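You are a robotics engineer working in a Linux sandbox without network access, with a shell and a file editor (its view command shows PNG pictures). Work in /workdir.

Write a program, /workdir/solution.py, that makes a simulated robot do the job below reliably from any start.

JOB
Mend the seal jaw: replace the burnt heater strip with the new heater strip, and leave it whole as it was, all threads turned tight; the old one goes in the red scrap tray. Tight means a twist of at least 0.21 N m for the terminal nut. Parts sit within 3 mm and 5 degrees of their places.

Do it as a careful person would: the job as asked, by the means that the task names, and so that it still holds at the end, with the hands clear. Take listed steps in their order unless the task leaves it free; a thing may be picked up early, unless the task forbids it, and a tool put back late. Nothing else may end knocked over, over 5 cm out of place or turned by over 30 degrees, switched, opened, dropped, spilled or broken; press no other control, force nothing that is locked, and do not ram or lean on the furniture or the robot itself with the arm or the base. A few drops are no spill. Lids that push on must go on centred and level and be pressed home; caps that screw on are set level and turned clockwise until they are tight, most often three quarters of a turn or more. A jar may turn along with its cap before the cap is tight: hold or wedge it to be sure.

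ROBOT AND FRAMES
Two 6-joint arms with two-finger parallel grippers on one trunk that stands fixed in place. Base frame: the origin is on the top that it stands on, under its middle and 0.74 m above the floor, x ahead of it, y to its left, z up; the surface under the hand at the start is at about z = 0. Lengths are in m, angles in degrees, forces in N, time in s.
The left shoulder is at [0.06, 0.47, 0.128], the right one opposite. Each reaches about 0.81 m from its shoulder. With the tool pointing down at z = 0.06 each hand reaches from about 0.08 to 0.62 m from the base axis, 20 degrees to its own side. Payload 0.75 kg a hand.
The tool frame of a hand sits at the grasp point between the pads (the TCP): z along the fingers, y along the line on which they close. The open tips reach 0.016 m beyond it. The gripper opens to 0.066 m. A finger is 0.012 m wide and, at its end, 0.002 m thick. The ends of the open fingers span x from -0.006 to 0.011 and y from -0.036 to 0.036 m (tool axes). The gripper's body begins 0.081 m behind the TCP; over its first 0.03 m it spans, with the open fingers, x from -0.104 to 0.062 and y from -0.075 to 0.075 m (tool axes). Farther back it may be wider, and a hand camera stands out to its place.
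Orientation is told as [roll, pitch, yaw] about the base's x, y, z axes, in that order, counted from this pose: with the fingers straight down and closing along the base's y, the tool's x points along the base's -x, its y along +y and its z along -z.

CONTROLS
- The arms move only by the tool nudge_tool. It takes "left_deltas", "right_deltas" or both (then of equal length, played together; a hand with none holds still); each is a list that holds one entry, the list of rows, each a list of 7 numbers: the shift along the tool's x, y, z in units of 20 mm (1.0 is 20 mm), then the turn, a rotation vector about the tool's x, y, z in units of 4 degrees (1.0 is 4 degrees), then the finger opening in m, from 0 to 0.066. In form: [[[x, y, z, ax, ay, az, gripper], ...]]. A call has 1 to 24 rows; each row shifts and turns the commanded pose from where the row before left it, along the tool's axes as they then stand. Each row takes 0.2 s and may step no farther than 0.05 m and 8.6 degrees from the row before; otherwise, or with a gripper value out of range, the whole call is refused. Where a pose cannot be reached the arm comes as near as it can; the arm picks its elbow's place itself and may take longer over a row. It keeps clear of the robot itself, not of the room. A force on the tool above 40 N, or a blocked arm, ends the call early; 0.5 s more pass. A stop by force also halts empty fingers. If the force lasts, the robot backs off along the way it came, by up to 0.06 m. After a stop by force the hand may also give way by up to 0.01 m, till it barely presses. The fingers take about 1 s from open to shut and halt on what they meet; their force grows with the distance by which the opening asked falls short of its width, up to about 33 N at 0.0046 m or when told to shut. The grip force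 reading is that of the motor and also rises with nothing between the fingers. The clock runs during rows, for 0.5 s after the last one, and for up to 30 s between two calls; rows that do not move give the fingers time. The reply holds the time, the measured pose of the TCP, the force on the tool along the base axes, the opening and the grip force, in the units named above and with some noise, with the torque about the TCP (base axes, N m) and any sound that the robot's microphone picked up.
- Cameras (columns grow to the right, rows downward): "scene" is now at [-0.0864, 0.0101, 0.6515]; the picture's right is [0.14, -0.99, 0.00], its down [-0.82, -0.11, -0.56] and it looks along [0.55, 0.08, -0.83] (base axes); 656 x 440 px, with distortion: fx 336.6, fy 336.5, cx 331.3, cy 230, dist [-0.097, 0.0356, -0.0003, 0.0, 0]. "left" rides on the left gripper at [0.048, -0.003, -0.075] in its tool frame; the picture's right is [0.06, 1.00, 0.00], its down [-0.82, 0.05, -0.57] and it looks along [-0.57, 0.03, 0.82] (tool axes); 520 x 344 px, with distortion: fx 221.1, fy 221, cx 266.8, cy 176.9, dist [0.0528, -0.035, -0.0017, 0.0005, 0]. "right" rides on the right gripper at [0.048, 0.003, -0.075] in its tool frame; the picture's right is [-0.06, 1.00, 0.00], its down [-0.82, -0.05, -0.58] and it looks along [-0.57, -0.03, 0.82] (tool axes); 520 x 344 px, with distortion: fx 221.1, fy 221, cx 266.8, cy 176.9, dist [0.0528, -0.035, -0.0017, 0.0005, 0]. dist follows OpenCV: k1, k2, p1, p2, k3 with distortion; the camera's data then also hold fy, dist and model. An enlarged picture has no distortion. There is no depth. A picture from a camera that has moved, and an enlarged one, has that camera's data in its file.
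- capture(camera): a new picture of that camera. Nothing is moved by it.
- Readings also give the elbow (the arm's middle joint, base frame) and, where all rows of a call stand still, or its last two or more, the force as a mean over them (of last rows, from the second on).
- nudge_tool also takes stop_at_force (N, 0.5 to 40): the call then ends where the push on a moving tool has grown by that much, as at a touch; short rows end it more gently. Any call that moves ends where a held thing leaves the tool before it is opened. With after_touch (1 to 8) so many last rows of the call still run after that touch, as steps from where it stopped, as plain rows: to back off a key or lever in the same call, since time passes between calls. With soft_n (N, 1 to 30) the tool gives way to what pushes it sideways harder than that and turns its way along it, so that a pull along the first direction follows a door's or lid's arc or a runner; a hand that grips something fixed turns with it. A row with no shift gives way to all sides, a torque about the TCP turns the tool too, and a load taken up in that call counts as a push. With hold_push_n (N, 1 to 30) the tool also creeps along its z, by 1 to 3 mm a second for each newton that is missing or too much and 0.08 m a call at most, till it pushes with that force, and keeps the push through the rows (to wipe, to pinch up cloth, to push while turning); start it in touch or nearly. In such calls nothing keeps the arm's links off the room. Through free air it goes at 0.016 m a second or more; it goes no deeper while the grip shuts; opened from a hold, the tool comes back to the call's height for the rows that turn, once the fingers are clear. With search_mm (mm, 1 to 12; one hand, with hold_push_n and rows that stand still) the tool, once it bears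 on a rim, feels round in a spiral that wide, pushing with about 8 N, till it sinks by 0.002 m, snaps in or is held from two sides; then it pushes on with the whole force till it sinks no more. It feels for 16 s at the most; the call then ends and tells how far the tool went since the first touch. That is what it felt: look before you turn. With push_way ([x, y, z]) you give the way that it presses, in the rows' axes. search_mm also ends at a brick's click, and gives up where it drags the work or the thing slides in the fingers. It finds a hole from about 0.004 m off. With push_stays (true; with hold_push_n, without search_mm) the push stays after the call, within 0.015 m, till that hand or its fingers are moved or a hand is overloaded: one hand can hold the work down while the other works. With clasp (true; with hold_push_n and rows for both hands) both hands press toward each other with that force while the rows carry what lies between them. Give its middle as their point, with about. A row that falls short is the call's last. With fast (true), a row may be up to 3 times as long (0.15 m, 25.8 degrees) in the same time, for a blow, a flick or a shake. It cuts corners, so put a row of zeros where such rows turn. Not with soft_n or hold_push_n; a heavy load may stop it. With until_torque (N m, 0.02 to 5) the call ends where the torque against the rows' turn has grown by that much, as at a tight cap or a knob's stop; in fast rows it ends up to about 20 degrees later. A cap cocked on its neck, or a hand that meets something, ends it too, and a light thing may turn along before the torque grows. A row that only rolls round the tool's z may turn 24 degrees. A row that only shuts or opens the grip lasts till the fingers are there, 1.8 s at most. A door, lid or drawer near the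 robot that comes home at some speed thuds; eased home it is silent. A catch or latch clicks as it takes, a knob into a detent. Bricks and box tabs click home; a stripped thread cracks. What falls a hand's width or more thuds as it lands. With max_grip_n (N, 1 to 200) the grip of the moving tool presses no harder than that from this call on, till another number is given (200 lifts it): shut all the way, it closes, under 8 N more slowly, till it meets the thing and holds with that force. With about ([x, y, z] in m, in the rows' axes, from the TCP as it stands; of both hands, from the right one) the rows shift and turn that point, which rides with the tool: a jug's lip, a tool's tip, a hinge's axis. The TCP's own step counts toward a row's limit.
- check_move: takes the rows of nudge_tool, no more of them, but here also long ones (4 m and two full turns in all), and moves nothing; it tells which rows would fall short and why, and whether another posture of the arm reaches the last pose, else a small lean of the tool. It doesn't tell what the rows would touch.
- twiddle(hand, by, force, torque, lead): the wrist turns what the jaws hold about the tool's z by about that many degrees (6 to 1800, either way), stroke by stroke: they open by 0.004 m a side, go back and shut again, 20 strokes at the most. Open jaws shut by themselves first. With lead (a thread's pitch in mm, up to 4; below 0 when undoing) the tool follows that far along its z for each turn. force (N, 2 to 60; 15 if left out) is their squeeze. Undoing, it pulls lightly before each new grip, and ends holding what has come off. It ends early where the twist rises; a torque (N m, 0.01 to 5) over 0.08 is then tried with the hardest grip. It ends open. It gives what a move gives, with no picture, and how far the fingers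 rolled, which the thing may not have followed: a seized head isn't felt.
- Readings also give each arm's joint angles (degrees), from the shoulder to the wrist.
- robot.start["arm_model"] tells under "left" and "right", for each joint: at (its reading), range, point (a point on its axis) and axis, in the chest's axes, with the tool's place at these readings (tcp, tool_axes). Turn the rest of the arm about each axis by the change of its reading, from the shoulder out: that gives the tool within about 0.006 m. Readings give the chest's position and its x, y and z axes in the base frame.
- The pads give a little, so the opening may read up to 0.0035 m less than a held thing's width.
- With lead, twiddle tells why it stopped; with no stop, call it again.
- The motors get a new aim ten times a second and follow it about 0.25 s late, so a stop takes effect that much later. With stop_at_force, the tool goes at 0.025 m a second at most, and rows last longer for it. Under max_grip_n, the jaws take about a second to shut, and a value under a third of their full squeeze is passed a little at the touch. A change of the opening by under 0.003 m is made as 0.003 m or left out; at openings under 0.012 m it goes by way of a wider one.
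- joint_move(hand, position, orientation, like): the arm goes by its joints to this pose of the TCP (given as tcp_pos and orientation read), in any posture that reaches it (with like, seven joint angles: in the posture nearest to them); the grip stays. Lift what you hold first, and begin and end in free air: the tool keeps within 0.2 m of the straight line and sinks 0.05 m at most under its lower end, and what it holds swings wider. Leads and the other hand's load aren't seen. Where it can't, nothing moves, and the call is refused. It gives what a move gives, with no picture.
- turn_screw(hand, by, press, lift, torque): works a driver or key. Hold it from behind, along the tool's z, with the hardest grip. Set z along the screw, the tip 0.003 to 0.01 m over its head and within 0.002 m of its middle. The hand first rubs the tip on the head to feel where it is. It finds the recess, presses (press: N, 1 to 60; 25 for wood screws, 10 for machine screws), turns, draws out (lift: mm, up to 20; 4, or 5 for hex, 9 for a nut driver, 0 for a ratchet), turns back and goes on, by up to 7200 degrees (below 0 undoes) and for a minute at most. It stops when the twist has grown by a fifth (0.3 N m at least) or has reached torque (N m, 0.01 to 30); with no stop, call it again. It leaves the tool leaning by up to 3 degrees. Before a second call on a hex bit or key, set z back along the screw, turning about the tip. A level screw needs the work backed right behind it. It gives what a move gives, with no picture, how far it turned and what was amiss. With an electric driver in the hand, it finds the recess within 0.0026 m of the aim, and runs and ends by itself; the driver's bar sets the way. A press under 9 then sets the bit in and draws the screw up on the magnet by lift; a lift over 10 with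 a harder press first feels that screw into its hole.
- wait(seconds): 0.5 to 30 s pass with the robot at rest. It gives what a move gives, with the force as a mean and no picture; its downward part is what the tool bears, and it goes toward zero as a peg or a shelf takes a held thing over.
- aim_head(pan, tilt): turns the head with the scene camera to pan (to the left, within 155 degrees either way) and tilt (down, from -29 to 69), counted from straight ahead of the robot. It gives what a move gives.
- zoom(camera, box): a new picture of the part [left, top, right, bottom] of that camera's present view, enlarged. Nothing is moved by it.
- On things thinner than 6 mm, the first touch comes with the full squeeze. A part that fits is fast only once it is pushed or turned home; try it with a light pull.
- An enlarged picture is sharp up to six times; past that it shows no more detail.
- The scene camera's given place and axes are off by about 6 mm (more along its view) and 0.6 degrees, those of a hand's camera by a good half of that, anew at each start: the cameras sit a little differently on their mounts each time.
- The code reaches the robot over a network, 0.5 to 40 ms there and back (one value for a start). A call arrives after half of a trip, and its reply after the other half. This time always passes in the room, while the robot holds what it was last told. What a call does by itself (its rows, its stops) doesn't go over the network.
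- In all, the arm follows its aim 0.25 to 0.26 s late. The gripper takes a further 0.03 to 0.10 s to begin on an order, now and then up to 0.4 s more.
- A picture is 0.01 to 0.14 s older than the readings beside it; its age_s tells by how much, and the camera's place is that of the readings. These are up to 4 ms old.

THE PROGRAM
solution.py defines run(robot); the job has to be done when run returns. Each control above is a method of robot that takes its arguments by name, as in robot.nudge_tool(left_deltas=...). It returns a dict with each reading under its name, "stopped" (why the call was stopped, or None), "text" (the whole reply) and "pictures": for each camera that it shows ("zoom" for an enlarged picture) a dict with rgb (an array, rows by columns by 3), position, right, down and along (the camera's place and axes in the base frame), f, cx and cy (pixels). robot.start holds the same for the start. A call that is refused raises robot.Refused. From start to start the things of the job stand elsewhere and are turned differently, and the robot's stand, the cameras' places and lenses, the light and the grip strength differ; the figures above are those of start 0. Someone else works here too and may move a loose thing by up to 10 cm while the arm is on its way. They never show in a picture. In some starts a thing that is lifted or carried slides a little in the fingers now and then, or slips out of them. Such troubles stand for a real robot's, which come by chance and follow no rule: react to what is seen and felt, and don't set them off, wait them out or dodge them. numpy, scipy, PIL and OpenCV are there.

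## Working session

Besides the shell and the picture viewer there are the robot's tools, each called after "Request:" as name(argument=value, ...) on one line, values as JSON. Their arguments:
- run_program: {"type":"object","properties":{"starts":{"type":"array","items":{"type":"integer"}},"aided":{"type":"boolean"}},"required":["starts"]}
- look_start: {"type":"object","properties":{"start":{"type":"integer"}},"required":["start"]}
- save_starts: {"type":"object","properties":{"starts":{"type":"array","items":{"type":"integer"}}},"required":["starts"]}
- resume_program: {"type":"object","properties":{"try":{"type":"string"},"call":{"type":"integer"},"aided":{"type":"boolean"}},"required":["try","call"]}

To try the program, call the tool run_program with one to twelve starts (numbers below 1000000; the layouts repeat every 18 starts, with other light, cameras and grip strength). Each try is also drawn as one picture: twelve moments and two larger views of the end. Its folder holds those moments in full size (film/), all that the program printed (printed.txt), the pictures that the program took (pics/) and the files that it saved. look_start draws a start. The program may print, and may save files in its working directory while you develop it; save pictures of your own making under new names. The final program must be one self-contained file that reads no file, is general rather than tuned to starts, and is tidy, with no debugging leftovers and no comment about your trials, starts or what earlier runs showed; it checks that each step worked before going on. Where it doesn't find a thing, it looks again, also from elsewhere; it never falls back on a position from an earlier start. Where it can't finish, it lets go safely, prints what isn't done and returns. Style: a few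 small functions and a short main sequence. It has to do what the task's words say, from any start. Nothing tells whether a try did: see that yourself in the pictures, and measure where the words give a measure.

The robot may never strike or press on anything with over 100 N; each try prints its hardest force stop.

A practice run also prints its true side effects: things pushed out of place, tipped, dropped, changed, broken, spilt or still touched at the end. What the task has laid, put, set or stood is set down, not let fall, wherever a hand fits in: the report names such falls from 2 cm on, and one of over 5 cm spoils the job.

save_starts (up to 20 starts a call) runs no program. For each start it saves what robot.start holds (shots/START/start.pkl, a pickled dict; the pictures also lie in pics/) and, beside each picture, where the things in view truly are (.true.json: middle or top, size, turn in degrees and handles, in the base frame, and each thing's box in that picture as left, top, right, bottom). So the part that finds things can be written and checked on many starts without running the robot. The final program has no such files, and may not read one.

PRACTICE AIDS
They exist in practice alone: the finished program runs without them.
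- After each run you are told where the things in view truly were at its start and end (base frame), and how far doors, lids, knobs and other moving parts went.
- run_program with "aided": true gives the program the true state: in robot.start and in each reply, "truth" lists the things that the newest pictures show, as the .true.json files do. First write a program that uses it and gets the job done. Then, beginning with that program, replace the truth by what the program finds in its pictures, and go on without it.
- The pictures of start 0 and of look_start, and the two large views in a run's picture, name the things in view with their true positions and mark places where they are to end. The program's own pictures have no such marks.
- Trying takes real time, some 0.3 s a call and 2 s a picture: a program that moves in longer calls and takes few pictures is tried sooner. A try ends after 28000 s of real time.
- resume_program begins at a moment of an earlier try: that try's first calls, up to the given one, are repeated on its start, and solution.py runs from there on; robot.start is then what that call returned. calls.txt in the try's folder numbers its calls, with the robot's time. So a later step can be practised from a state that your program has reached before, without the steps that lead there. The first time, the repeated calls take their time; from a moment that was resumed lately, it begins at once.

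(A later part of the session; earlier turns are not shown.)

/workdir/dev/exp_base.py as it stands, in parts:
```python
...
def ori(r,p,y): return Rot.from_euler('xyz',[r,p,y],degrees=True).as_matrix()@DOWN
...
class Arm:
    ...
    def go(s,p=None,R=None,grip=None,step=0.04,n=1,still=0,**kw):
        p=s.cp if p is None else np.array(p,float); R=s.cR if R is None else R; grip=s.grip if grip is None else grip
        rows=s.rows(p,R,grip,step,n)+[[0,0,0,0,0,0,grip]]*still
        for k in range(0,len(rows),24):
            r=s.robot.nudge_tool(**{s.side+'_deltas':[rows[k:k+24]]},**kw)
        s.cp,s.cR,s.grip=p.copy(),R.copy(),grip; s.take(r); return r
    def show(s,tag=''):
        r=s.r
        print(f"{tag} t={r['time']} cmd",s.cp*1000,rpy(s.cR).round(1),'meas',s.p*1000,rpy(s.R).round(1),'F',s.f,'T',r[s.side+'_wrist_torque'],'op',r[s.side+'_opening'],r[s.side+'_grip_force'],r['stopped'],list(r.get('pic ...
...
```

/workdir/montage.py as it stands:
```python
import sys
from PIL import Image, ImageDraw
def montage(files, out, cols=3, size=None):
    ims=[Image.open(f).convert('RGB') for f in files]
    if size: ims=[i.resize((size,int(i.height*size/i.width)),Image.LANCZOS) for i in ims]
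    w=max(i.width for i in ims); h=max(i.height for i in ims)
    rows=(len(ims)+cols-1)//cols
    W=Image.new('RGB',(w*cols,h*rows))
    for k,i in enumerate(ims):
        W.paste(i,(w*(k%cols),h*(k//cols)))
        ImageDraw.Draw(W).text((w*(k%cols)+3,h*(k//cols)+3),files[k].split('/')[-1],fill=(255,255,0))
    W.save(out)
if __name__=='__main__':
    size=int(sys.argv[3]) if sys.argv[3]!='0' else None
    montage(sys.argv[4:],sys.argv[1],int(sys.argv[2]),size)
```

Request:
run_program(starts=[4], aided=true)

```text
start 4: the program ran to its end; ended at 62 s after 80 calls; force stops 0; side effects: none; picture: runs/004_start4/film.png
truly, at the start (base frame, m): new heater strip middle [0.311, -0.311, 0.005], turned -165.0 degrees; seal cover middle [0.25, -0.05, 0.047], turned -90.0 degrees; clamp frame middle [0.25, -0.05, 0.05], turned -90.0 degrees; terminal nut middle [0.25, 0.05, 0.073], turned -90.0 degrees; terminal nut middle [0.25, -0.15, 0.073], turned -90.0 degrees; red scrap tray top [0.36, 0.23, 0.004], turned -90.0 degrees; red scrap tray middle [0.36, 0.23, 0.015], turned -90.0 degrees; leaflet middle [0.58, -0.176, 0.133], turned -93.0 degrees
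truly, at the end (base frame, m): new heater strip middle [0.311, -0.311, 0.005], turned -165.0 degrees; seal cover middle [0.25, -0.05, 0.047], turned -90.0 degrees; clamp frame middle [0.25, -0.05, 0.05], turned -90.0 degrees; ceramic bush middle [0.25, -0.15, 0.06], turned -90.0 degrees; terminal nut middle [0.25, 0.05, 0.073], turned -90.0 degrees; terminal nut middle [0.25, -0.15, 0.073], turned -90.0 degrees; red scrap tray top [0.36, 0.23, 0.004], turned -90.0 degrees; red scrap tray middle [0.36, 0.23, 0.015], turned -90.0 degrees; leaflet middle [0.58, -0.176, 0.133], turned -93.0 degrees
119.1] [-0.5  0.4  0. ] F [3.3 5.6 1.2] T [-0.18, 0.07, 0.05] op 0.066 0.0 None []
yaw90 t=50.0 cmd [ 247.1 -151.3  118.9] [ 0.  0. 90.] meas [ 249.3 -150.3  117. ] [-0.1  0.5 89.7] F [3.9 6.8 0.8] T [-0.11, 0.02, 0.03] op 0.066 0.1 None []
  settle t=51.1 cmd [247.8 -51.  121.9] [ 0.1 -0.5 90.3] meas [248.5 -53.9 121.1] [-0.3 -0.  90.4] F [-5.  -9.8 -3.2] T [0.12, -0.15, 0.05] op 0.066 0.1 None []
  settle t=51.9 cmd [249.3 -47.1 120.8] [ 0.4 -0.5 89.9] meas [249.8 -49.  120.3] [-0.1  0.  90.2] F [ -3.8 -11.5  -2.3] T [0.15, -0.15, 0.07] op 0.066 0.0 None []
  settle t=52.6 cmd [249.5 -48.1 120.5] [ 0.5 -0.5 89.7] meas [249.8 -49.  120.3] [-0.1  0.  90.1] F [ -4.9 -10.2  -2.4] T [0.12, -0.18, 0.03] op 0.066 0.1 None []
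  settle t=53.3 cmd [249.7 -49.1 120.2] [ 0.6 -0.5 89.6] meas [250.3 -49.1 120.4] [ 0.2 -0.1 89.9] F [-3.1 -6.1 -1.7] T [0.15, -0.18, -0.01] op 0.066 0.0 None []
yaw-90 t=59.3 cmd [249.7 -49.1 120.2] [  0.   0. -90.] meas [251. -50. 120.] [  0.3  -0.4 -89.8] F [-4.  -6.7 -0.8] T [0.03, 0.07, -0.01] op 0.066 0.1 None []
  settle t=60.1 cmd [248.7 -49.1 120.2] [ -0.3   0.4 -90.2] meas [250.2 -48.2 119.8] [  0.1   0.1 -90.1] F [1.9 2.6 1.3] T [-0.17, 0.0, -0.01] op 0.066 0.0 None []
  settle t=60.8 cmd [248.5 -50.9 120.4] [ -0.4   0.3 -90.1] meas [250.  -48.7 119.1] [  0.    0.1 -90.1] F [2.6 7.9 2.1] T [-0.2, 0.01, 0.01] op 0.066 0.1 None []
  settle t=61.5 cmd [248.5 -52.2 121.3] [ -0.4   0.2 -90. ] meas [249.5 -50.1 117.4] [ -0.1  -0.2 -90.2] F [3.7 8.1 0.5] T [0.07, -0.03, -0.07] op 0.066 0.1 None []
  settle t=62.4 cmd [249.  -52.1 123.9] [ -0.3   0.4 -89.8] meas [249.4 -51.  117.6] [ -0.2  -0.4 -89.8] F [ 2.6  5.8 -1.8] T [0.12, -0.11, -0.01] op 0.066 0.1 None []
time: 62.4
left_tcp_pos: [0.2482, 0.3004, 0.2505]
left_orientation: [-0.3, -0.1, 0.1]
left_ft_force: [0.9, 0.0, -0.4]
left_wrist_torque: [0.01, 0.02, 0.0]
left_opening: 0.066
left_grip_force: 0.0
left_joint angles: [41.8, -20.0, 0.0, 106.2, 0.2, 93.6, 41.9]
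left_elbow: [0.025, 0.5011, 0.4301]
right_tcp_pos: [0.2494, -0.051, 0.1176]
right_orientation: [-0.2, -0.4, -89.8]
right_ft_force: [2.6, 5.8, -1.8]
right_wrist_torque: [0.12, -0.11, -0.01]
right_opening: 0.066
right_grip_force: 0.1
right_joint angles: [65.7, 22.2, 0.0, 80.4, 0.0, 77.7, 155.5]
right_elbow: [0.1292, -0.3159, 0.3832]
right joints allow a turn about the tool's z of: [20.0, -330.0]
chest position: [0.0002, 0.0001, 0.1278]
chest axes: [[1.0, 0.0, 0.0], [0.0, 1.0, 0.0], [0.0, 0.0, 1.0]]
head pan, tilt: [-2.4, 52.1]
```

```bash
cd /workdir; head -95 runs/004_start4/printed.txt | cut -c1-175 | grep -v "^left_\|^right_\|^chest"; ls runs/004_start4/pics/*.png; python3 montage.py pics/m.png 3 0 $(ls runs/004_start4/pics/*.png | tail -7 | head -6)
```

```text
/workdir/runs/004_start4 ['.link', 'solution.py', 'printed.txt', 'pics'] True
[{'name': 'new heater strip', 'centre': [0.311, -0.311, 0.005], 'size': [0.228, 0.022, 0.01], 'yaw': -165.0, 'tilt': 0, 'foot_top_z': [0.0, 0.01]}, {'name': 'seal cover', 'cen
L t=1.8 cmd [250. 300. 250.] [0. 0. 0.] meas [250.7 297.9 251.4] [-0.4 -0.3  0.1] F [ 5.2 -4.9  2.9] T [-0.17, -0.26, 0.03] op 0.066 0.1 None []
2.392807960510254
time: 1.8
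left joints allow a turn about the tool's z of: [210.0, -130.0]
head pan, tilt: [-2.4, 52.1]
dict_keys(['stopped', 'text', 'time', 'left_tcp_pos', 'left_orientation', 'left_ft_force', 'left_wrist_torque', 'left_opening', 'left_grip_force', 'left_joint angles', 'left_e
a t=3.1 cmd [ 250. -150.  200.] [0. 0. 0.] meas [ 250.8 -149.9  204.7] [ 0.4 -0.4  0.2] F [0.5 0.9 4.2] T [-0.13, 0.17, 0.01] op 0.066 0.1 None []
still t=3.8 cmd [ 250. -150.  200.] [0. 0. 0.] meas [ 251.  -149.8  204.4] [ 0.4 -0.4  0.1] F [0.4 0.4 4.2] T [-0.11, 0.21, 0.0] op 0.066 0.1 None []
still t=4.6 cmd [ 250. -150.  200.] [0. 0. 0.] meas [ 251.  -149.9  204.2] [ 0.4 -0.4  0.1] F [-0.2  1.2  3.7] T [-0.13, 0.17, 0.04] op 0.066 0.1 None []
still t=5.3 cmd [ 250. -150.  200.] [0. 0. 0.] meas [ 250.7 -149.9  203.8] [ 0.4 -0.4  0.1] F [-0.4 -0.5  3.7] T [-0.13, 0.19, 0.05] op 0.066 0.0 None []
  settle t=6.0 cmd [ 249.3 -150.1  196.2] [-0.4  0.4 -0.1] meas [ 250.8 -150.2  200. ] [-0.1 -0.2  0. ] F [0.9 0.9 3.7] T [-0.19, 0.09, 0.02] op 0.066 0.1 None []
  settle t=6.7 cmd [ 248.5 -149.9  196.2] [-0.3  0.6 -0.1] meas [ 250.  -149.9  199.6] [0. 0. 0.] F [0.8 1.  3.4] T [-0.19, 0.02, 0.02] op 0.066 0.1 None []
  settle t=7.5 cmd [ 248.5 -150.   196.6] [-0.3  0.6 -0.1] meas [ 250.  -149.9  199.5] [0. 0. 0.] F [ 0.2 -0.7  4.1] T [-0.18, 0.01, 0.0] op 0.066 0.1 None []
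  settle t=8.2 cmd [ 248.5 -150.1  197.1] [-0.3  0.6 -0.1] meas [ 249.9 -150.   199.3] [0. 0. 0.] F [-0.3 -0.7  1.2] T [-0.05, -0.1, 0.03] op 0.066 0.1 None []
cap 0.9509689807891846
b t=9.1 cmd [ 248.5 -150.1  117.1] [-0.3  0.6 -0.1] meas [ 250.5 -149.5  122.6] [0. 0. 0.] F [ 0.4 -0.2  3.2] T [-0.16, 0.0, 0.03] op 0.066 0.0 None []
  settle t=9.9 cmd [ 248.  -150.6  114.5] [-0.3  0.6 -0.1] meas [ 250.5 -149.4  119.1] [ 0.1 -0.1  0. ] F [2.  1.  3.7] T [-0.24, 0.11, 0.09] op 0.066 0.1 None []
  settle t=10.6 cmd [ 247.5 -151.2  115.4] [-0.4  0.7 -0.1] meas [ 250.4 -149.7  118.4] [0. 0. 0.] F [0.8 1.8 2.4] T [-0.07, -0.02, -0.01] op 0.066 0.0 None []
  settle t=11.3 cmd [ 247.1 -151.5  117. ] [-0.4  0.7 -0.1] meas [ 250.  -150.2  118.1] [-0.1  0.   0. ] F [2.2 2.6 0.7] T [0.11, -0.18, 0.06] op 0.066 0.2 None []
  settle t=12.0 cmd [ 247.1 -151.3  118.9] [-0.3  0.7 -0.1] meas [ 249.7 -151.1  117.9] [-0.3  0.2  0. ] F [0.4 0.9 0.2] T [0.16, -0.18, 0.05] op 0.066 0.0 None []
step01 t=12.8 cmd [ 248.1 -151.3  118.9] [-0.3  0.7 -0.1] meas [ 249.6 -151.2  117.9] [-0.3  0.2  0. ] F [ 0.4 -0.8 -0.8] T [0.17, -0.14, 0.05] op 0.066 0.0 None []
step01 t=13.6 cmd [ 249.1 -151.3  118.9] [-0.3  0.7 -0.1] meas [ 249.6 -151.3  117.9] [-0.4  0.2  0. ] F [-1.8 -3.1 -1.3] T [0.15, -0.17, 0.03] op 0.066 0.1 None []
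step01 t=14.3 cmd [ 250.1 -151.3  118.9] [-0.3  0.7 -0.1] meas [ 250.  -151.6  118.1] [-0.4  0.2  0.1] F [-2.9 -4.4 -2. ] T [0.19, -0.16, 0.02] op 0.066 0.0 None []
step01 t=15.0 cmd [ 251.1 -151.3  118.9] [-0.3  0.7 -0.1] meas [ 251.  -152.5  118.3] [-0.4  0.2  0. ] F [-3.2 -4.1 -1.2] T [0.16, -0.19, 0.02] op 0.066 0.0 None []
step01 t=15.7 cmd [ 252.1 -151.3  118.9] [-0.3  0.7 -0.1] meas [ 251.4 -152.8  118.4] [-0.4  0.2  0.1] F [-4.  -6.7 -2.4] T [0.11, -0.17, 0.01] op 0.066 0.0 None []
step01 t=16.4 cmd [ 253.1 -151.3  118.9] [-0.3  0.7 -0.1] meas [ 252.9 -152.8  119.1] [-0.3  0.2  0.1] F [-5.3 -7.4 -2.9] T [0.16, -0.18, 0.0] op 0.066 0.0 None []
step01 t=17.2 cmd [ 254.1 -151.3  118.9] [-0.3  0.7 -0.1] meas [ 252.9 -152.7  119.2] [-0.3  0.2  0.1] F [-5.2 -7.3 -2.6] T [0.16, -0.16, 0.03] op 0.066 0.1 None []
step01 t=17.9 cmd [ 255.1 -151.3  118.9] [-0.3  0.7 -0.1] meas [ 254.3 -153.   118.8] [-0.4  0.2  0.1] F [-4.8 -7.3 -1.6] T [0.09, -0.12, 0.01] op 0.066 0.0 None []
step0-1 t=18.6 cmd [ 254.1 -151.3  118.9] [-0.3  0.7 -0.1] meas [ 254.5 -152.7  119.2] [-0.4  0.2  0.1] F [-4.1 -7.  -2. ] T [0.18, -0.16, 0.06] op 0.066 0.1 None []
step0-1 t=19.4 cmd [ 253.1 -151.3  118.9] [-0.3  0.7 -0.1] meas [ 254.5 -152.6  119.3] [-0.3  0.2  0.1] F [-0.4 -2.7 -0.5] T [-0.07, -0.05, 0.0] op 0.066 0.0 None []
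step0-1 t=20.1 cmd [ 252.1 -151.3  118.9] [-0.3  0.7 -0.1] meas [ 254.4 -152.6  119.3] [-0.3  0.2  0.1] F [-1.  -2.4  0.1] T [-0.05, 0.0, 0.08] op 0.066 0.0 None []
step0-1 t=20.8 cmd [ 251.1 -151.3  118.9] [-0.3  0.7 -0.1] meas [ 253.6 -151.9  119.1] [-0.3  0.2  0.1] F [ 0.6 -0.8  0. ] T [-0.09, -0.02, 0.04] op 0.066 0.1 None []
step0-1 t=21.5 cmd [ 250.1 -151.3  118.9] [-0.3  0.7 -0.1] meas [ 252.8 -151.4  119.2] [-0.3  0.2  0.1] F [-0.1 -0.9  1.2] T [-0.07, -0.01, 0.04] op 0.066 0.0 None []
step0-1 t=22.2 cmd [ 249.1 -151.3  118.9] [-0.3  0.7 -0.1] meas [ 251.5 -150.8  119. ] [-0.4  0.2  0.1] F [2.8 4.3 1.2] T [-0.13, 0.09, 0.09] op 0.066 0.1 None []
step0-1 t=23.0 cmd [ 248.1 -151.3  118.9] [-0.3  0.7 -0.1] meas [ 251.5 -150.9  118.9] [-0.4  0.2  0.1] F [3.  3.  2.2] T [-0.21, 0.03, 0.02] op 0.066 0.1 None []
step0-1 t=23.7 cmd [ 247.1 -151.3  118.9] [-0.3  0.7 -0.1] meas [ 249.8 -150.3  119.1] [-0.4  0.3  0.1] F [3.3 4.2 2.5] T [-0.21, 0.06, 0.05] op 0.066 0.0 None []
step11 t=24.4 cmd [ 247.1 -150.3  118.9] [-0.3  0.7 -0.1] meas [ 249.2 -150.1  118.4] [-0.4  0.3 -0. ] F [1.5 2.7 0.8] T [-0.05, -0.03, 0.05] op 0.066 0.0 None []
step11 t=25.2 cmd [ 247.1 -149.3  118.9] [-0.3  0.7 -0.1] meas [ 249.  -150.   118.4] [-0.4  0.3 -0. ] F [-0.4 -1.8 -0.7] T [0.01, -0.06, 0.01] op 0.066 0.0 None []
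step11 t=25.9 cmd [ 247.1 -148.3  118.9] [-0.3  0.7 -0.1] meas [ 248.3 -149.6  118.6] [-0.4  0.3 -0. ] F [-1.7 -4.5 -1.4] T [0.11, -0.13, 0.03] op 0.066 0.0 None []
step11 t=26.6 cmd [ 247.1 -147.3  118.9] [-0.3  0.7 -0.1] meas [ 248.4 -149.5  118.7] [-0.4  0.3 -0. ] F [-4.1 -7.2 -2.3] T [0.1, -0.14, 0.05] op 0.066 0.1 None []
step11 t=27.4 cmd [ 247.1 -146.3  118.9] [-0.3  0.7 -0.1] meas [ 248.2 -148.5  119. ] [-0.3  0.2  0. ] F [-3.6 -8.3 -2.7] T [0.17, -0.15, 0.03] op 0.066 0.0 None []
step11 t=28.1 cmd [ 247.1 -145.3  118.9] [-0.3  0.7 -0.1] meas [ 247.5 -147.5  118.8] [-0.4  0.3  0.1] F [-3.6 -7.7 -2. ] T [0.09, -0.14, 0.01] op 0.066 0.1 None []
step11 t=28.8 cmd [ 247.1 -144.3  118.9] [-0.3  0.7 -0.1] meas [ 247.5 -146.8  119.2] [-0.4  0.2  0. ] F [-4.6 -7.6 -2. ] T [0.17, -0.16, 0.03] op 0.066 0.0 None []
step11 t=29.5 cmd [ 247.1 -143.3  118.9] [-0.3  0.7 -0.1] meas [ 247.7 -145.6  119. ] [-0.4  0.3 -0. ] F [-4.4 -7.5 -1.4] T [0.12, -0.13, 0.03] op 0.066 0.1 None []
step1-1 t=30.3 cmd [ 247.1 -144.3  118.9] [-0.3  0.7 -0.1] meas [ 247.7 -145.2  119.3] [-0.4  0.3 -0. ] F [-2.8 -4.5 -2. ] T [0.15, -0.12, 0.04] op 0.066 0.0 None []
step1-1 t=31.0 cmd [ 247.1 -145.3  118.9] [-0.3  0.7 -0.1] meas [ 247.7 -145.2  119.3] [-0.4  0.3 -0. ] F [ 0.1 -0.1  0.7] T [-0.11, 0.03, 0.02] op 0.066 0.0 None []
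step1-1 t=31.7 cmd [ 247.1 -146.3  118.9] [-0.3  0.7 -0.1] meas [ 247.7 -145.2  119.3] [-0.4  0.3 -0. ] F [2.2 3.8 2.1] T [-0.18, 0.04, 0.0] op 0.066 0.1 None []
step1-1 t=32.5 cmd [ 247.1 -147.3  118.9] [-0.3  0.7 -0.1] meas [ 248.3 -145.9  119. ] [-0.4  0.3 -0. ] F [ 1.3  3.2 -0.3] T [0.05, -0.02, 0.02] op 0.066 0.1 None []
step1-1 t=33.2 cmd [ 247.1 -148.3  118.9] [-0.3  0.7 -0.1] meas [ 248.2 -146.   118.9] [-0.4  0.3 -0. ] F [2.7 5.5 1.7] T [-0.02, -0.03, -0.02] op 0.066 0.0 None []
step1-1 t=33.9 cmd [ 247.1 -149.3  118.9] [-0.3  0.7 -0.1] meas [ 247.8 -147.1  118. ] [-0.6  0.4  0. ] F [3.9 6.6 0.6] T [-0.1, 0.05, -0.03] op 0.066 0.0 None []
step1-1 t=34.6 cmd [ 247.1 -150.3  118.9] [-0.3  0.7 -0.1] meas [ 248.5 -148.1  117.3] [-0.7  0.5  0. ] F [3.5 7.6 0.5] T [-0.15, 0.07, 0.01] op 0.066 0.1 None []
step1-1 t=35.4 cmd [ 247.1 -151.3  118.9] [-0.3  0.7 -0.1] meas [ 248.  -149.7  115.5] [-0.9  0.6 -0. ] F [6.  9.1 0.3] T [-0.2, 0.05, 0.01] op 0.066 0.0 None []
step21 t=36.1 cmd [ 247.1 -151.3  119.9] [-0.3  0.7 -0.1] meas [ 248.5 -150.1  115.5] [-0.9  0.6 -0. ] F [ 5.2  8.1 -1.3] T [0.1, -0.09, 0.0] op 0.066 0.0 None []
step21 t=36.8 cmd [ 247.1 -151.3  120.9] [-0.3  0.7 -0.1] meas [ 248.1 -150.4  115.7] [-1.   0.6  0. ] F [ 3.5  5.7 -3.2] T [0.18, -0.14, -0.05] op 0.066 0.0 None []
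step21 t=37.5 cmd [ 247.1 -151.3  121.9] [-0.3  0.7 -0.1] meas [ 247.8 -150.9  116.2] [-1.   0.7 -0. ] F [ 3.8  6.6 -2.9] T [0.16, -0.13, 0.0] op 0.066 0.0 None []
step21 t=38.3 cmd [ 247.1 -151.3  122.9] [-0.3  0.7 -0.1] meas [ 247.7 -151.4  116.5] [-1.2  0.7  0. ] F [ 1.   2.1 -5. ] T [0.16, -0.12, -0.02] op 0.066 0.1 None []
step21 t=39.0 cmd [ 247.1 -151.3  123.9] [-0.3  0.7 -0.1] meas [ 247.5 -152.2  116.8] [-1.3  0.8 -0. ] F [ 1.3  2.4 -5.6] T [0.2, -0.13, -0.03] op 0.066 0.0 None []
step21 t=39.7 cmd [ 247.1 -151.3  124.9] [-0.3  0.7 -0.1] meas [ 247.2 -152.7  117.8] [-1.4  0.9  0. ] F [ 1.2  1.7 -5.5] T [0.16, -0.1, -0.01] op 0.066 0.1 None []
step21 t=40.5 cmd [ 247.1 -151.3  125.9] [-0.3  0.7 -0.1] meas [ 247.3 -152.7  118. ] [-1.4  0.9  0. ] F [ 1.1  2.4 -6.2] T [0.17, -0.12, -0.03] op 0.066 0.0 None []
step21 t=41.2 cmd [ 247.1 -151.3  126.9] [-0.3  0.7 -0.1] meas [ 247.1 -152.5  118.7] [-1.4  0.9  0. ] F [ 1.2  1.4 -5.9] T [0.15, -0.13, 0.0] op 0.066 0.1 None []
step2-1 t=41.9 cmd [ 247.1 -151.3  125.9] [-0.3  0.7 -0.1] meas [ 247.2 -152.4  118.9] [-1.4  0.9  0. ] F [ 1.   1.4 -6.6] T [0.2, -0.13, -0.02] op 0.066 0.1 None []
step2-1 t=42.6 cmd [ 247.1 -151.3  124.9] [-0.3  0.7 -0.1] meas [ 247.2 -152.3  119.1] [-1.3  0.8 -0. ] F [ 2.6  4.9 -3.8] T [-0.1, 0.01, 0.01] op 0.066 0.0 None []
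step2-1 t=43.4 cmd [ 247.1 -151.3  123.9] [-0.3  0.7 -0.1] meas [ 247.8 -151.7  119.4] [-1.2  0.7  0. ] F [ 2.7  5.3 -1.8] T [-0.18, 0.1, 0.04] op 0.066 0.1 None []
step2-1 t=44.1 cmd [ 247.1 -151.3  122.9] [-0.3  0.7 -0.1] meas [ 247.8 -151.7  119.4] [-1.1  0.7  0. ] F [ 2.7  5.6 -1.6] T [-0.24, 0.08, -0.03] op 0.066 0.0 None []
step2-1 t=44.9 cmd [ 247.1 -151.3  121.9] [-0.3  0.7 -0.1] meas [ 248.1 -151.2  119.5] [-1.   0.6  0. ] F [ 2.3  4.7 -1. ] T [-0.22, 0.1, 0.0] op 0.066 0.1 None []
step2-1 t=45.6 cmd [ 247.1 -151.3  120.9] [-0.3  0.7 -0.1] meas [ 248.4 -150.4  119.4] [-0.7  0.5  0. ] F [3.6 5.8 1.5] T [-0.19, 0.09, -0.01] op 0.066 0.0 None []
step2-1 t=46.4 cmd [ 247.1 -151.3  119.9] [-0.3  0.7 -0.1] meas [ 248.6 -150.1  119.2] [-0.6  0.4  0. ] F [4.4 5.8 1.3] T [-0.16, 0.08, -0.01] op 0.066 0.1 None []
step2-1 t=47.1 cmd [ 247.1 -151.3  118.9] [-0.3  0.7 -0.1] meas [ 248.6 -150.1  119.1] [-0.5  0.4  0. ] F [3.3 5.6 1.2] T [-0.18, 0.07, 0.05] op 0.066 0.0 None []
yaw90 t=50.0 cmd [ 247.1 -151.3  118.9] [ 0.  0. 90.] meas [ 249.3 -150.3  117. ] [-0.1  0.5 89.7] F [3.9 6.8 0.8] T [-0.11, 0.02, 0.03] op 0.066 0.1 None []
  settle t=51.1 cmd [247.8 -51.  121.9] [ 0.1 -0.5 90.3] meas [248.5 -53.9 121.1] [-0.3 -0.  90.4] F [-5.  -9.8 -3.2] T [0.12, -0.15, 0.05] op 0.066 0.1 None []
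  settle t=51.9 cmd [249.3 -47.1 120.8] [ 0.4 -0.5 89.9] meas [249.8 -49.  120.3] [-0.1  0.  90.2] F [ -3.8 -11.5  -2.3] T [0.15, -0.15, 0.07] op 0.066 0.0 None []
  settle t=52.6 cmd [249.5 -48.1 120.5] [ 0.5 -0.5 89.7] meas [249.8 -49.  120.3] [-0.1  0.  90.1] F [ -4.9 -10.2  -2.4] T [0.12, -0.18, 0.03] op 0.066 0.1 None []
  settle t=53.3 cmd [249.7 -49.1 120.2] [ 0.6 -0.5 89.6] meas [250.3 -49.1 120.4] [ 0.2 -0.1 89.9] F [-3.1 -6.1 -1.7] T [0.15, -0.18, -0.01] op 0.066 0.0 None []
yaw-90 t=59.3 cmd [249.7 -49.1 120.2] [  0.   0. -90.] meas [251. -50. 120.] [  0.3  -0.4 -89.8] F [-4.  -6.7 -0.8] T [0.03, 0.07, -0.01] op 0.066 0.1 None []
  settle t=60.1 cmd [248.7 -49.1 120.2] [ -0.3   0.4 -90.2] meas [250.2 -48.2 119.8] [  0.1   0.1 -90.1] F [1.9 2.6 1.3] T [-0.17, 0.0, -0.01] op 0.066 0.0 None []
runs/004_start4/pics/000_left.png
runs/004_start4/pics/000_right.png
runs/004_start4/pics/000_scene.png
runs/004_start4/pics/011_right.png
runs/004_start4/pics/018_right.png
runs/004_start4/pics/019_scene.png
runs/004_start4/pics/080_right.png
runs/004_start4/pics/081_scene.png
runs/004_start4/pics/089_right.png
runs/004_start4/pics/090_scene.png
```

View /workdir/pics/m.png

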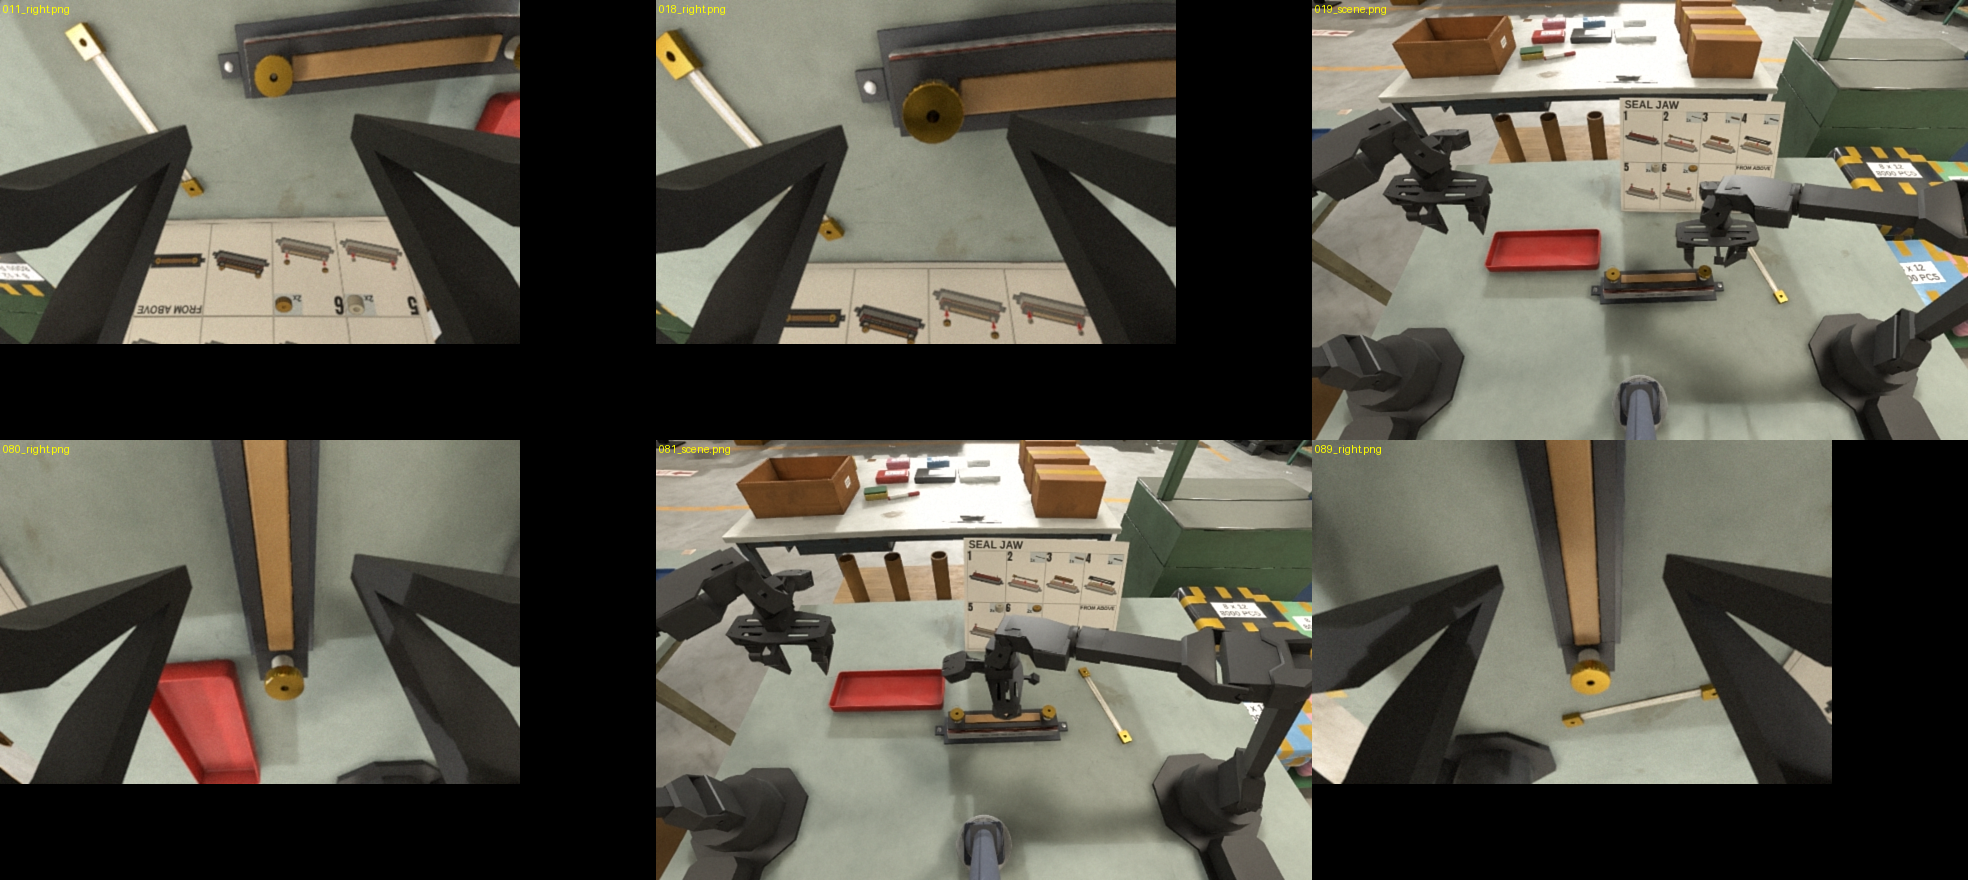

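```bash
cd /workdir; cat dev/exp_base.py > solution.py; cat >> solution.py <<'EOF'
LOG=[]
def snap(robot,arm,cam,box=None,tag=''):
    r=robot.capture(camera=cam) if box is None else robot.zoom(camera=cam,box=box)
    pic=list(r['pictures'].values())[0]
    LOG.append(dict(tag=tag,cam=cam,pic=pic,read={k:v for k,v in r.items() if k!='pictures'},last={k:v for k,v in arm.r.items() if k!='pictures'},cp=arm.cp.copy(),cR=arm.cR.copy()))
def run(robot):
    rng=np.random.default_rng(int(robot.start['right_tcp_pos'][0]*1e4))
    R=Arm(robot,'right'); L=Arm(robot,'left')
    J=np.array([t for t in robot.start['truth'] if t['name']=='clamp frame'][0]['centre'])*[1,1,0]
    L.go([0.25,0.36,0.25],ori(0,0,0))
    R.go([0.25,-0.36,0.25],ori(0,0,0))
    snap(robot,R,'right',tag='home');snap(robot,L,'left',tag='home')
    for A,sg in ((R,-1),(L,1)):
        for (dx,dy,z,r,p,y) in [(0,.1,.2,0,0,0),(0,.1,.14,0,0,0),(-.03,.1,.12,0,0,0),(0,.1,.11,0,0,0),(0,.09,.11,0,0,0),(0,.11,.11,0,0,0),(0,.1,.11,0,0,0),(0,.1,.11,0,0,-45),(0,.1,.12,0,0,-90),(0,.04,.12,0,0,-90),(0,0,.12,0,0,-90),(0,0,.085,0,0,-90),(0,0,.12,0,0,-90),(0,0,.12,0,0,-45),(-.02,0,.12,0,0,0),(-.06,0,.1,0,0,0),(-.06,.08,.1,0,-15,0),(-.06,.08,.07,0,-25,0),(-.03,.05,.15,0,0,40),(0,.0,.15,0,0,85),(0,.05,.12,0,0,85),(0,.1,.2,0,0,0)]:
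            A.go(J+[dx,sg*dy,z],ori(r,p,y*sg),still=2); A.show(); snap(robot,A,A.side)
            if (dy,z,y) in ((.1,.11,0),(0,.085,-90),(.08,.07,0)): snap(robot,A,A.side,[160,40,360,172] if y==0 and p==0 else [160,130,360,262],tag='zoom')
        A.go([0.25,sg*0.36,0.25],ori(0,0,0))
    pickle.dump(dict(J=J,log=LOG,start={k:v for k,v in robot.start.items()}),open('log.pkl','wb'))
EOF
```

```text
(no output)
```

Request:
run_program(starts=[4,7], aided=true)

```text
start 4: the program ran to its end; ended at 75 s after 102 calls; force stops 0; side effects: none; picture: runs/005_start4/film.png
truly, at the start (base frame, m): new heater strip middle [0.311, -0.311, 0.005], turned -165.0 degrees; seal cover middle [0.25, -0.05, 0.047], turned -90.0 degrees; clamp frame middle [0.25, -0.05, 0.05], turned -90.0 degrees; terminal nut middle [0.25, 0.05, 0.073], turned -90.0 degrees; terminal nut middle [0.25, -0.15, 0.073], turned -90.0 degrees; red scrap tray top [0.36, 0.23, 0.004], turned -90.0 degrees; red scrap tray middle [0.36, 0.23, 0.015], turned -90.0 degrees; leaflet middle [0.58, -0.176, 0.133], turned -93.0 degrees
truly, at the end (base frame, m): new heater strip middle [0.311, -0.311, 0.005], turned -165.0 degrees; seal cover middle [0.25, -0.05, 0.047], turned -90.0 degrees; clamp frame middle [0.25, -0.05, 0.05], turned -90.0 degrees; ceramic bush middle [0.25, -0.15, 0.06], turned -90.0 degrees; terminal nut middle [0.25, 0.05, 0.073], turned -90.0 degrees; terminal nut middle [0.25, -0.15, 0.073], turned -90.0 degrees; red scrap tray top [0.36, 0.23, 0.004], turned -90.0 degrees; red scrap tray middle [0.36, 0.23, 0.015], turned -90.0 degrees; leaflet middle [0.58, -0.176, 0.133], turned -93.0 degrees
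   59.1 103.7] [1.  0.2 0.2] F [  5.3 -11.9  -1.5] T [0.1, 0.08, 0.03] op 0.066 0.0 None []
 t=50.0 cmd [250.  50. 110.] [0. 0. 0.] meas [251.3  52.2 111.9] [ 0.  -0.2  0.2] F [-4.5  9.2 -1.9] T [-0.28, -0.07, 0.03] op 0.066 0.1 None []
 t=52.2 cmd [250.  50. 110.] [  0.   0. -45.] meas [251.2  51.8 112. ] [  0.1  -0.2 -44.6] F [-1.8  6.3 -0.3] T [0.04, -0.01, 0.0] op 0.066 0.0 None []
 t=54.4 cmd [250.  50. 120.] [  0.   0. -90.] meas [250.4  51.7 119. ] [  0.1   0.4 -89.7] F [-0.6  0.3 -0.7] T [0.28, 0.02, 0.02] op 0.066 0.1 None []
 t=55.7 cmd [250. -10. 120.] [  0.   0. -90.] meas [250.2  -9.1 121.9] [  0.3  -0.1 -90.2] F [-5.4 15.8 -3.3] T [-0.24, -0.2, -0.01] op 0.066 0.1 None []
 t=56.9 cmd [250. -50. 120.] [  0.   0. -90.] meas [249.7 -50.4 122.7] [  0.3   0.  -90.2] F [-6.5 20.3 -4.5] T [-0.26, -0.13, 0.02] op 0.066 0.0 None []
 t=58.0 cmd [250. -50.  85.] [  0.   0. -90.] meas [250.4 -51.6  85.7] [  0.3   0.1 -90.2] F [ 2.7 -8.6  2.8] T [0.25, 0.07, -0.05] op 0.066 0.1 None []
 t=59.2 cmd [250. -50. 120.] [  0.   0. -90.] meas [249.4 -49.1 116.3] [  0.1   0.5 -90.2] F [-4.1 12.7 -5.9] T [-0.25, -0.12, -0.01] op 0.066 0.0 None []
 t=61.4 cmd [250. -50. 120.] [  0.   0. -45.] meas [250.5 -50.8 119.9] [  0.4  -0.2 -45.3] F [  4.2 -10.3   3.2] T [0.26, 0.07, 0.0] op 0.066 0.1 None []
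 t=63.5 cmd [230. -50. 120.] [0. 0. 0.] meas [232.5 -50.1 108.7] [ 1.2 -0.1  0. ] F [  6.9 -24.9   2.9] T [0.25, 0.16, -0.03] op 0.066 0.0 None []
 t=64.9 cmd [190. -50. 100.] [0. 0. 0.] meas [189.5 -50.4  88.8] [ 1.2 -0.2 -0.3] F [  4.6 -20.7   1.7] T [0.26, 0.14, 0.0] op 0.066 0.1 None []
 t=65.9 cmd [190.  30. 100.] [  0. -15.   0.] meas [191.8 -32.5  90.1] [ 1.2 -3.3 -0.1] F [  6.3 -18.2  -0.1] T [0.22, 0.17, 0.02] op 0.066 0.0 None []
 t=66.7 cmd [190.  30.  70.] [  0. -25.   0.] meas [191.7 -32.3  90.2] [ 1.1 -3.4 -0.1] F [  3.9 -17.9   0.4] T [0.22, 0.17, 0.02] op 0.066 0.0 None []
 t=68.2 cmd [220.   0. 150.] [ 0.  0. 40.] meas [226.8 -51.3 140.1] [ 7.3  9.9 26. ] F [-4.  10.1 -1. ] T [-0.18, -0.18, 0.08] op 0.066 0.1 None []
 t=68.9 cmd [250. -50. 150.] [ 0.  0. 85.] meas [226.8 -51.9 133.1] [ 7.9  9.9 27. ] F [-1.7  5.9 -2.8] T [-0.24, -0.17, 0.1] op 0.066 0.1 None []
 t=70.3 cmd [250.   0. 120.] [ 0.  0. 85.] meas [263.2 -23.8  91. ] [ 8.6 10.2 27.7] F [ 11.2 -22.7   1.3] T [0.22, 0.22, -0.08] op 0.066 0.1 None []
 t=72.7 cmd [250.  50. 200.] [0. 0. 0.] meas [306.9  -5.7 158. ] [ -6.5  10.6 -39.9] F [-5.6  7.9 -1.9] T [-0.15, -0.21, 0.07] op 0.066 0.1 None []

start 7: the program ran to its end; ended at 78 s after 102 calls; force stops 0; side effects: none; picture: runs/005_start7/film.png
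truly, at the start (base frame, m): new heater strip middle [0.282, -0.257, 0.005], turned -158.0 degrees; seal cover middle [0.3, 0.0, 0.047], turned -90.0 degrees; clamp frame middle [0.3, 0.0, 0.05], turned -90.0 degrees; ceramic bush middle [0.3, 0.1, 0.06], turned -90.0 degrees; ceramic bush middle [0.3, -0.1, 0.06], turned -90.0 degrees; terminal nut middle [0.3, 0.1, 0.073], turned -90.0 degrees; terminal nut middle [0.3, -0.1, 0.073], turned -90.0 degrees; red scrap tray top [0.41, 0.28, 0.004], turned -90.0 degrees; red scrap tray middle [0.41, 0.28, 0.015], turned -90.0 degrees; leaflet middle [0.656, 0.071, 0.133], turned -87.0 degrees
truly, at the end (base frame, m): new heater strip middle [0.282, -0.257, 0.005], turned -158.0 degrees; seal cover middle [0.3, 0.0, 0.047], turned -90.0 degrees; clamp frame middle [0.3, 0.0, 0.05], turned -90.0 degrees; ceramic bush middle [0.3, 0.1, 0.06], turned -90.0 degrees; ceramic bush middle [0.3, -0.1, 0.06], turned -90.0 degrees; terminal nut middle [0.3, 0.1, 0.073], turned -90.0 degrees; terminal nut middle [0.3, -0.1, 0.073], turned -90.0 degrees; burnt heater strip middle [0.3, 0.0, 0.041], turned -90.0 degrees; red scrap tray top [0.41, 0.28, 0.004], turned -90.0 degrees; red scrap tray middle [0.41, 0.28, 0.015], turned -90.0 degrees
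.8  0.6 -0.2] F [  7.8 -10.9  -0.3] T [0.2, 0.15, 0.02] op 0.0661 0.1 None []
 t=49.9 cmd [300. 100. 110.] [0. 0. 0.] meas [299.9 101.6 112.1] [ 0.   0.  -0.2] F [-6.4 10.  -1.8] T [-0.27, -0.13, -0.05] op 0.0661 0.1 None []
 t=52.0 cmd [300. 100. 110.] [  0.   0. -45.] meas [300.  101.2 112. ] [ -0.   -0.1 -44.7] F [-3.9  5.8 -0.8] T [-0.02, -0.1, -0.03] op 0.0661 0.0 None []
 t=54.1 cmd [300. 100. 120.] [  0.   0. -90.] meas [300.2 101.1 116.9] [  0.    0.3 -89.5] F [-1.4  2.9 -3.1] T [-0.3, -0.07, 0.06] op 0.0661 0.0 None []
 t=55.4 cmd [300.  40. 120.] [  0.   0. -90.] meas [299.6  42.1 121.3] [  0.3  -0.2 -90.1] F [-6.9 12.1 -3.3] T [-0.24, -0.23, -0.01] op 0.0661 0.1 None []
 t=56.6 cmd [300.   0. 120.] [  0.   0. -90.] meas [298.9   1.8 121.4] [  0.2  -0.1 -90.2] F [-6.7 15.  -3.5] T [-0.25, -0.16, -0.04] op 0.0661 0.0 None []
 t=57.7 cmd [300.   0.  85.] [  0.   0. -90.] meas [300.2  -0.7  91.4] [  0.4  -0.5 -90.1] F [ 0.2 -2.1  4. ] T [0.25, 0.12, -0.01] op 0.0661 0.0 None []
 t=58.8 cmd [300.   0. 120.] [  0.   0. -90.] meas [299.1   1.1 113.8] [ -0.2   0.6 -90.1] F [-3.   6.7 -4.3] T [-0.26, -0.19, 0.0] op 0.0661 0.1 None []
 t=60.9 cmd [300.   0. 120.] [  0.   0. -45.] meas [299.6  -0.1 117.3] [  0.2   0.4 -45.4] F [ 1.2 -3.2  0.3] T [0.21, 0.22, 0.03] op 0.0661 0.1 None []
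 t=63.1 cmd [280.   0. 120.] [0. 0. 0.] meas [281.8  -0.3 110.7] [1.2 0.4 0.1] F [  8.6 -17.8   1.9] T [0.17, -0.02, 0.0] op 0.0661 0.1 None []
 t=64.4 cmd [240.   0. 100.] [0. 0. 0.] meas [241.1  -0.4  90.7] [ 1.3  0.3 -0.1] F [  5.8 -16.8   0.1] T [0.27, 0.09, -0.03] op 0.0661 0.1 None []
 t=65.7 cmd [240.  80. 100.] [  0. -15.   0.] meas [241.3  80.3  95.7] [  0.6 -14.8   0.1] F [  4.  -12.4   0.3] T [0.26, 0.17, 0.12] op 0.0661 0.1 None []
 t=67.0 cmd [240.  80.  70.] [  0. -25.   0.] meas [240.9  79.   76.2] [ -0.6 -25.3   0.3] F [ 1.2 -0.7  4.2] T [0.24, 0.11, 0.14] op 0.0661 0.1 None []
 t=69.2 cmd [270.  50. 150.] [ 0.  0. 40.] meas [269.2  51.2 151.6] [-0.2 -0.1 39.8] F [-5.9 11.4 -4.3] T [-0.24, -0.21, -0.06] op 0.0661 0.1 None []
 t=71.3 cmd [300.   0. 150.] [ 0.  0. 85.] meas [297.8  -0.2 151.8] [-0.4  0.1 84.6] F [-8.4 14.9 -4.8] T [-0.2, -0.16, -0.03] op 0.0661 0.0 None []
 t=72.6 cmd [300.  50. 120.] [ 0.  0. 85.] meas [299.6  48.3 112.6] [ 0.2 -0.9 85. ] F [  8.6 -13.9   1. ] T [0.33, 0.06, 0.03] op 0.0661 0.0 None []
 t=75.8 cmd [300. 100. 200.] [0. 0. 0.] meas [299.4  98.1 191.8] [0.8 0.5 0.3] F [ 3.2 -3.1 -4.3] T [-0.3, -0.09, -0.01] op 0.0661 0.0 None []
```

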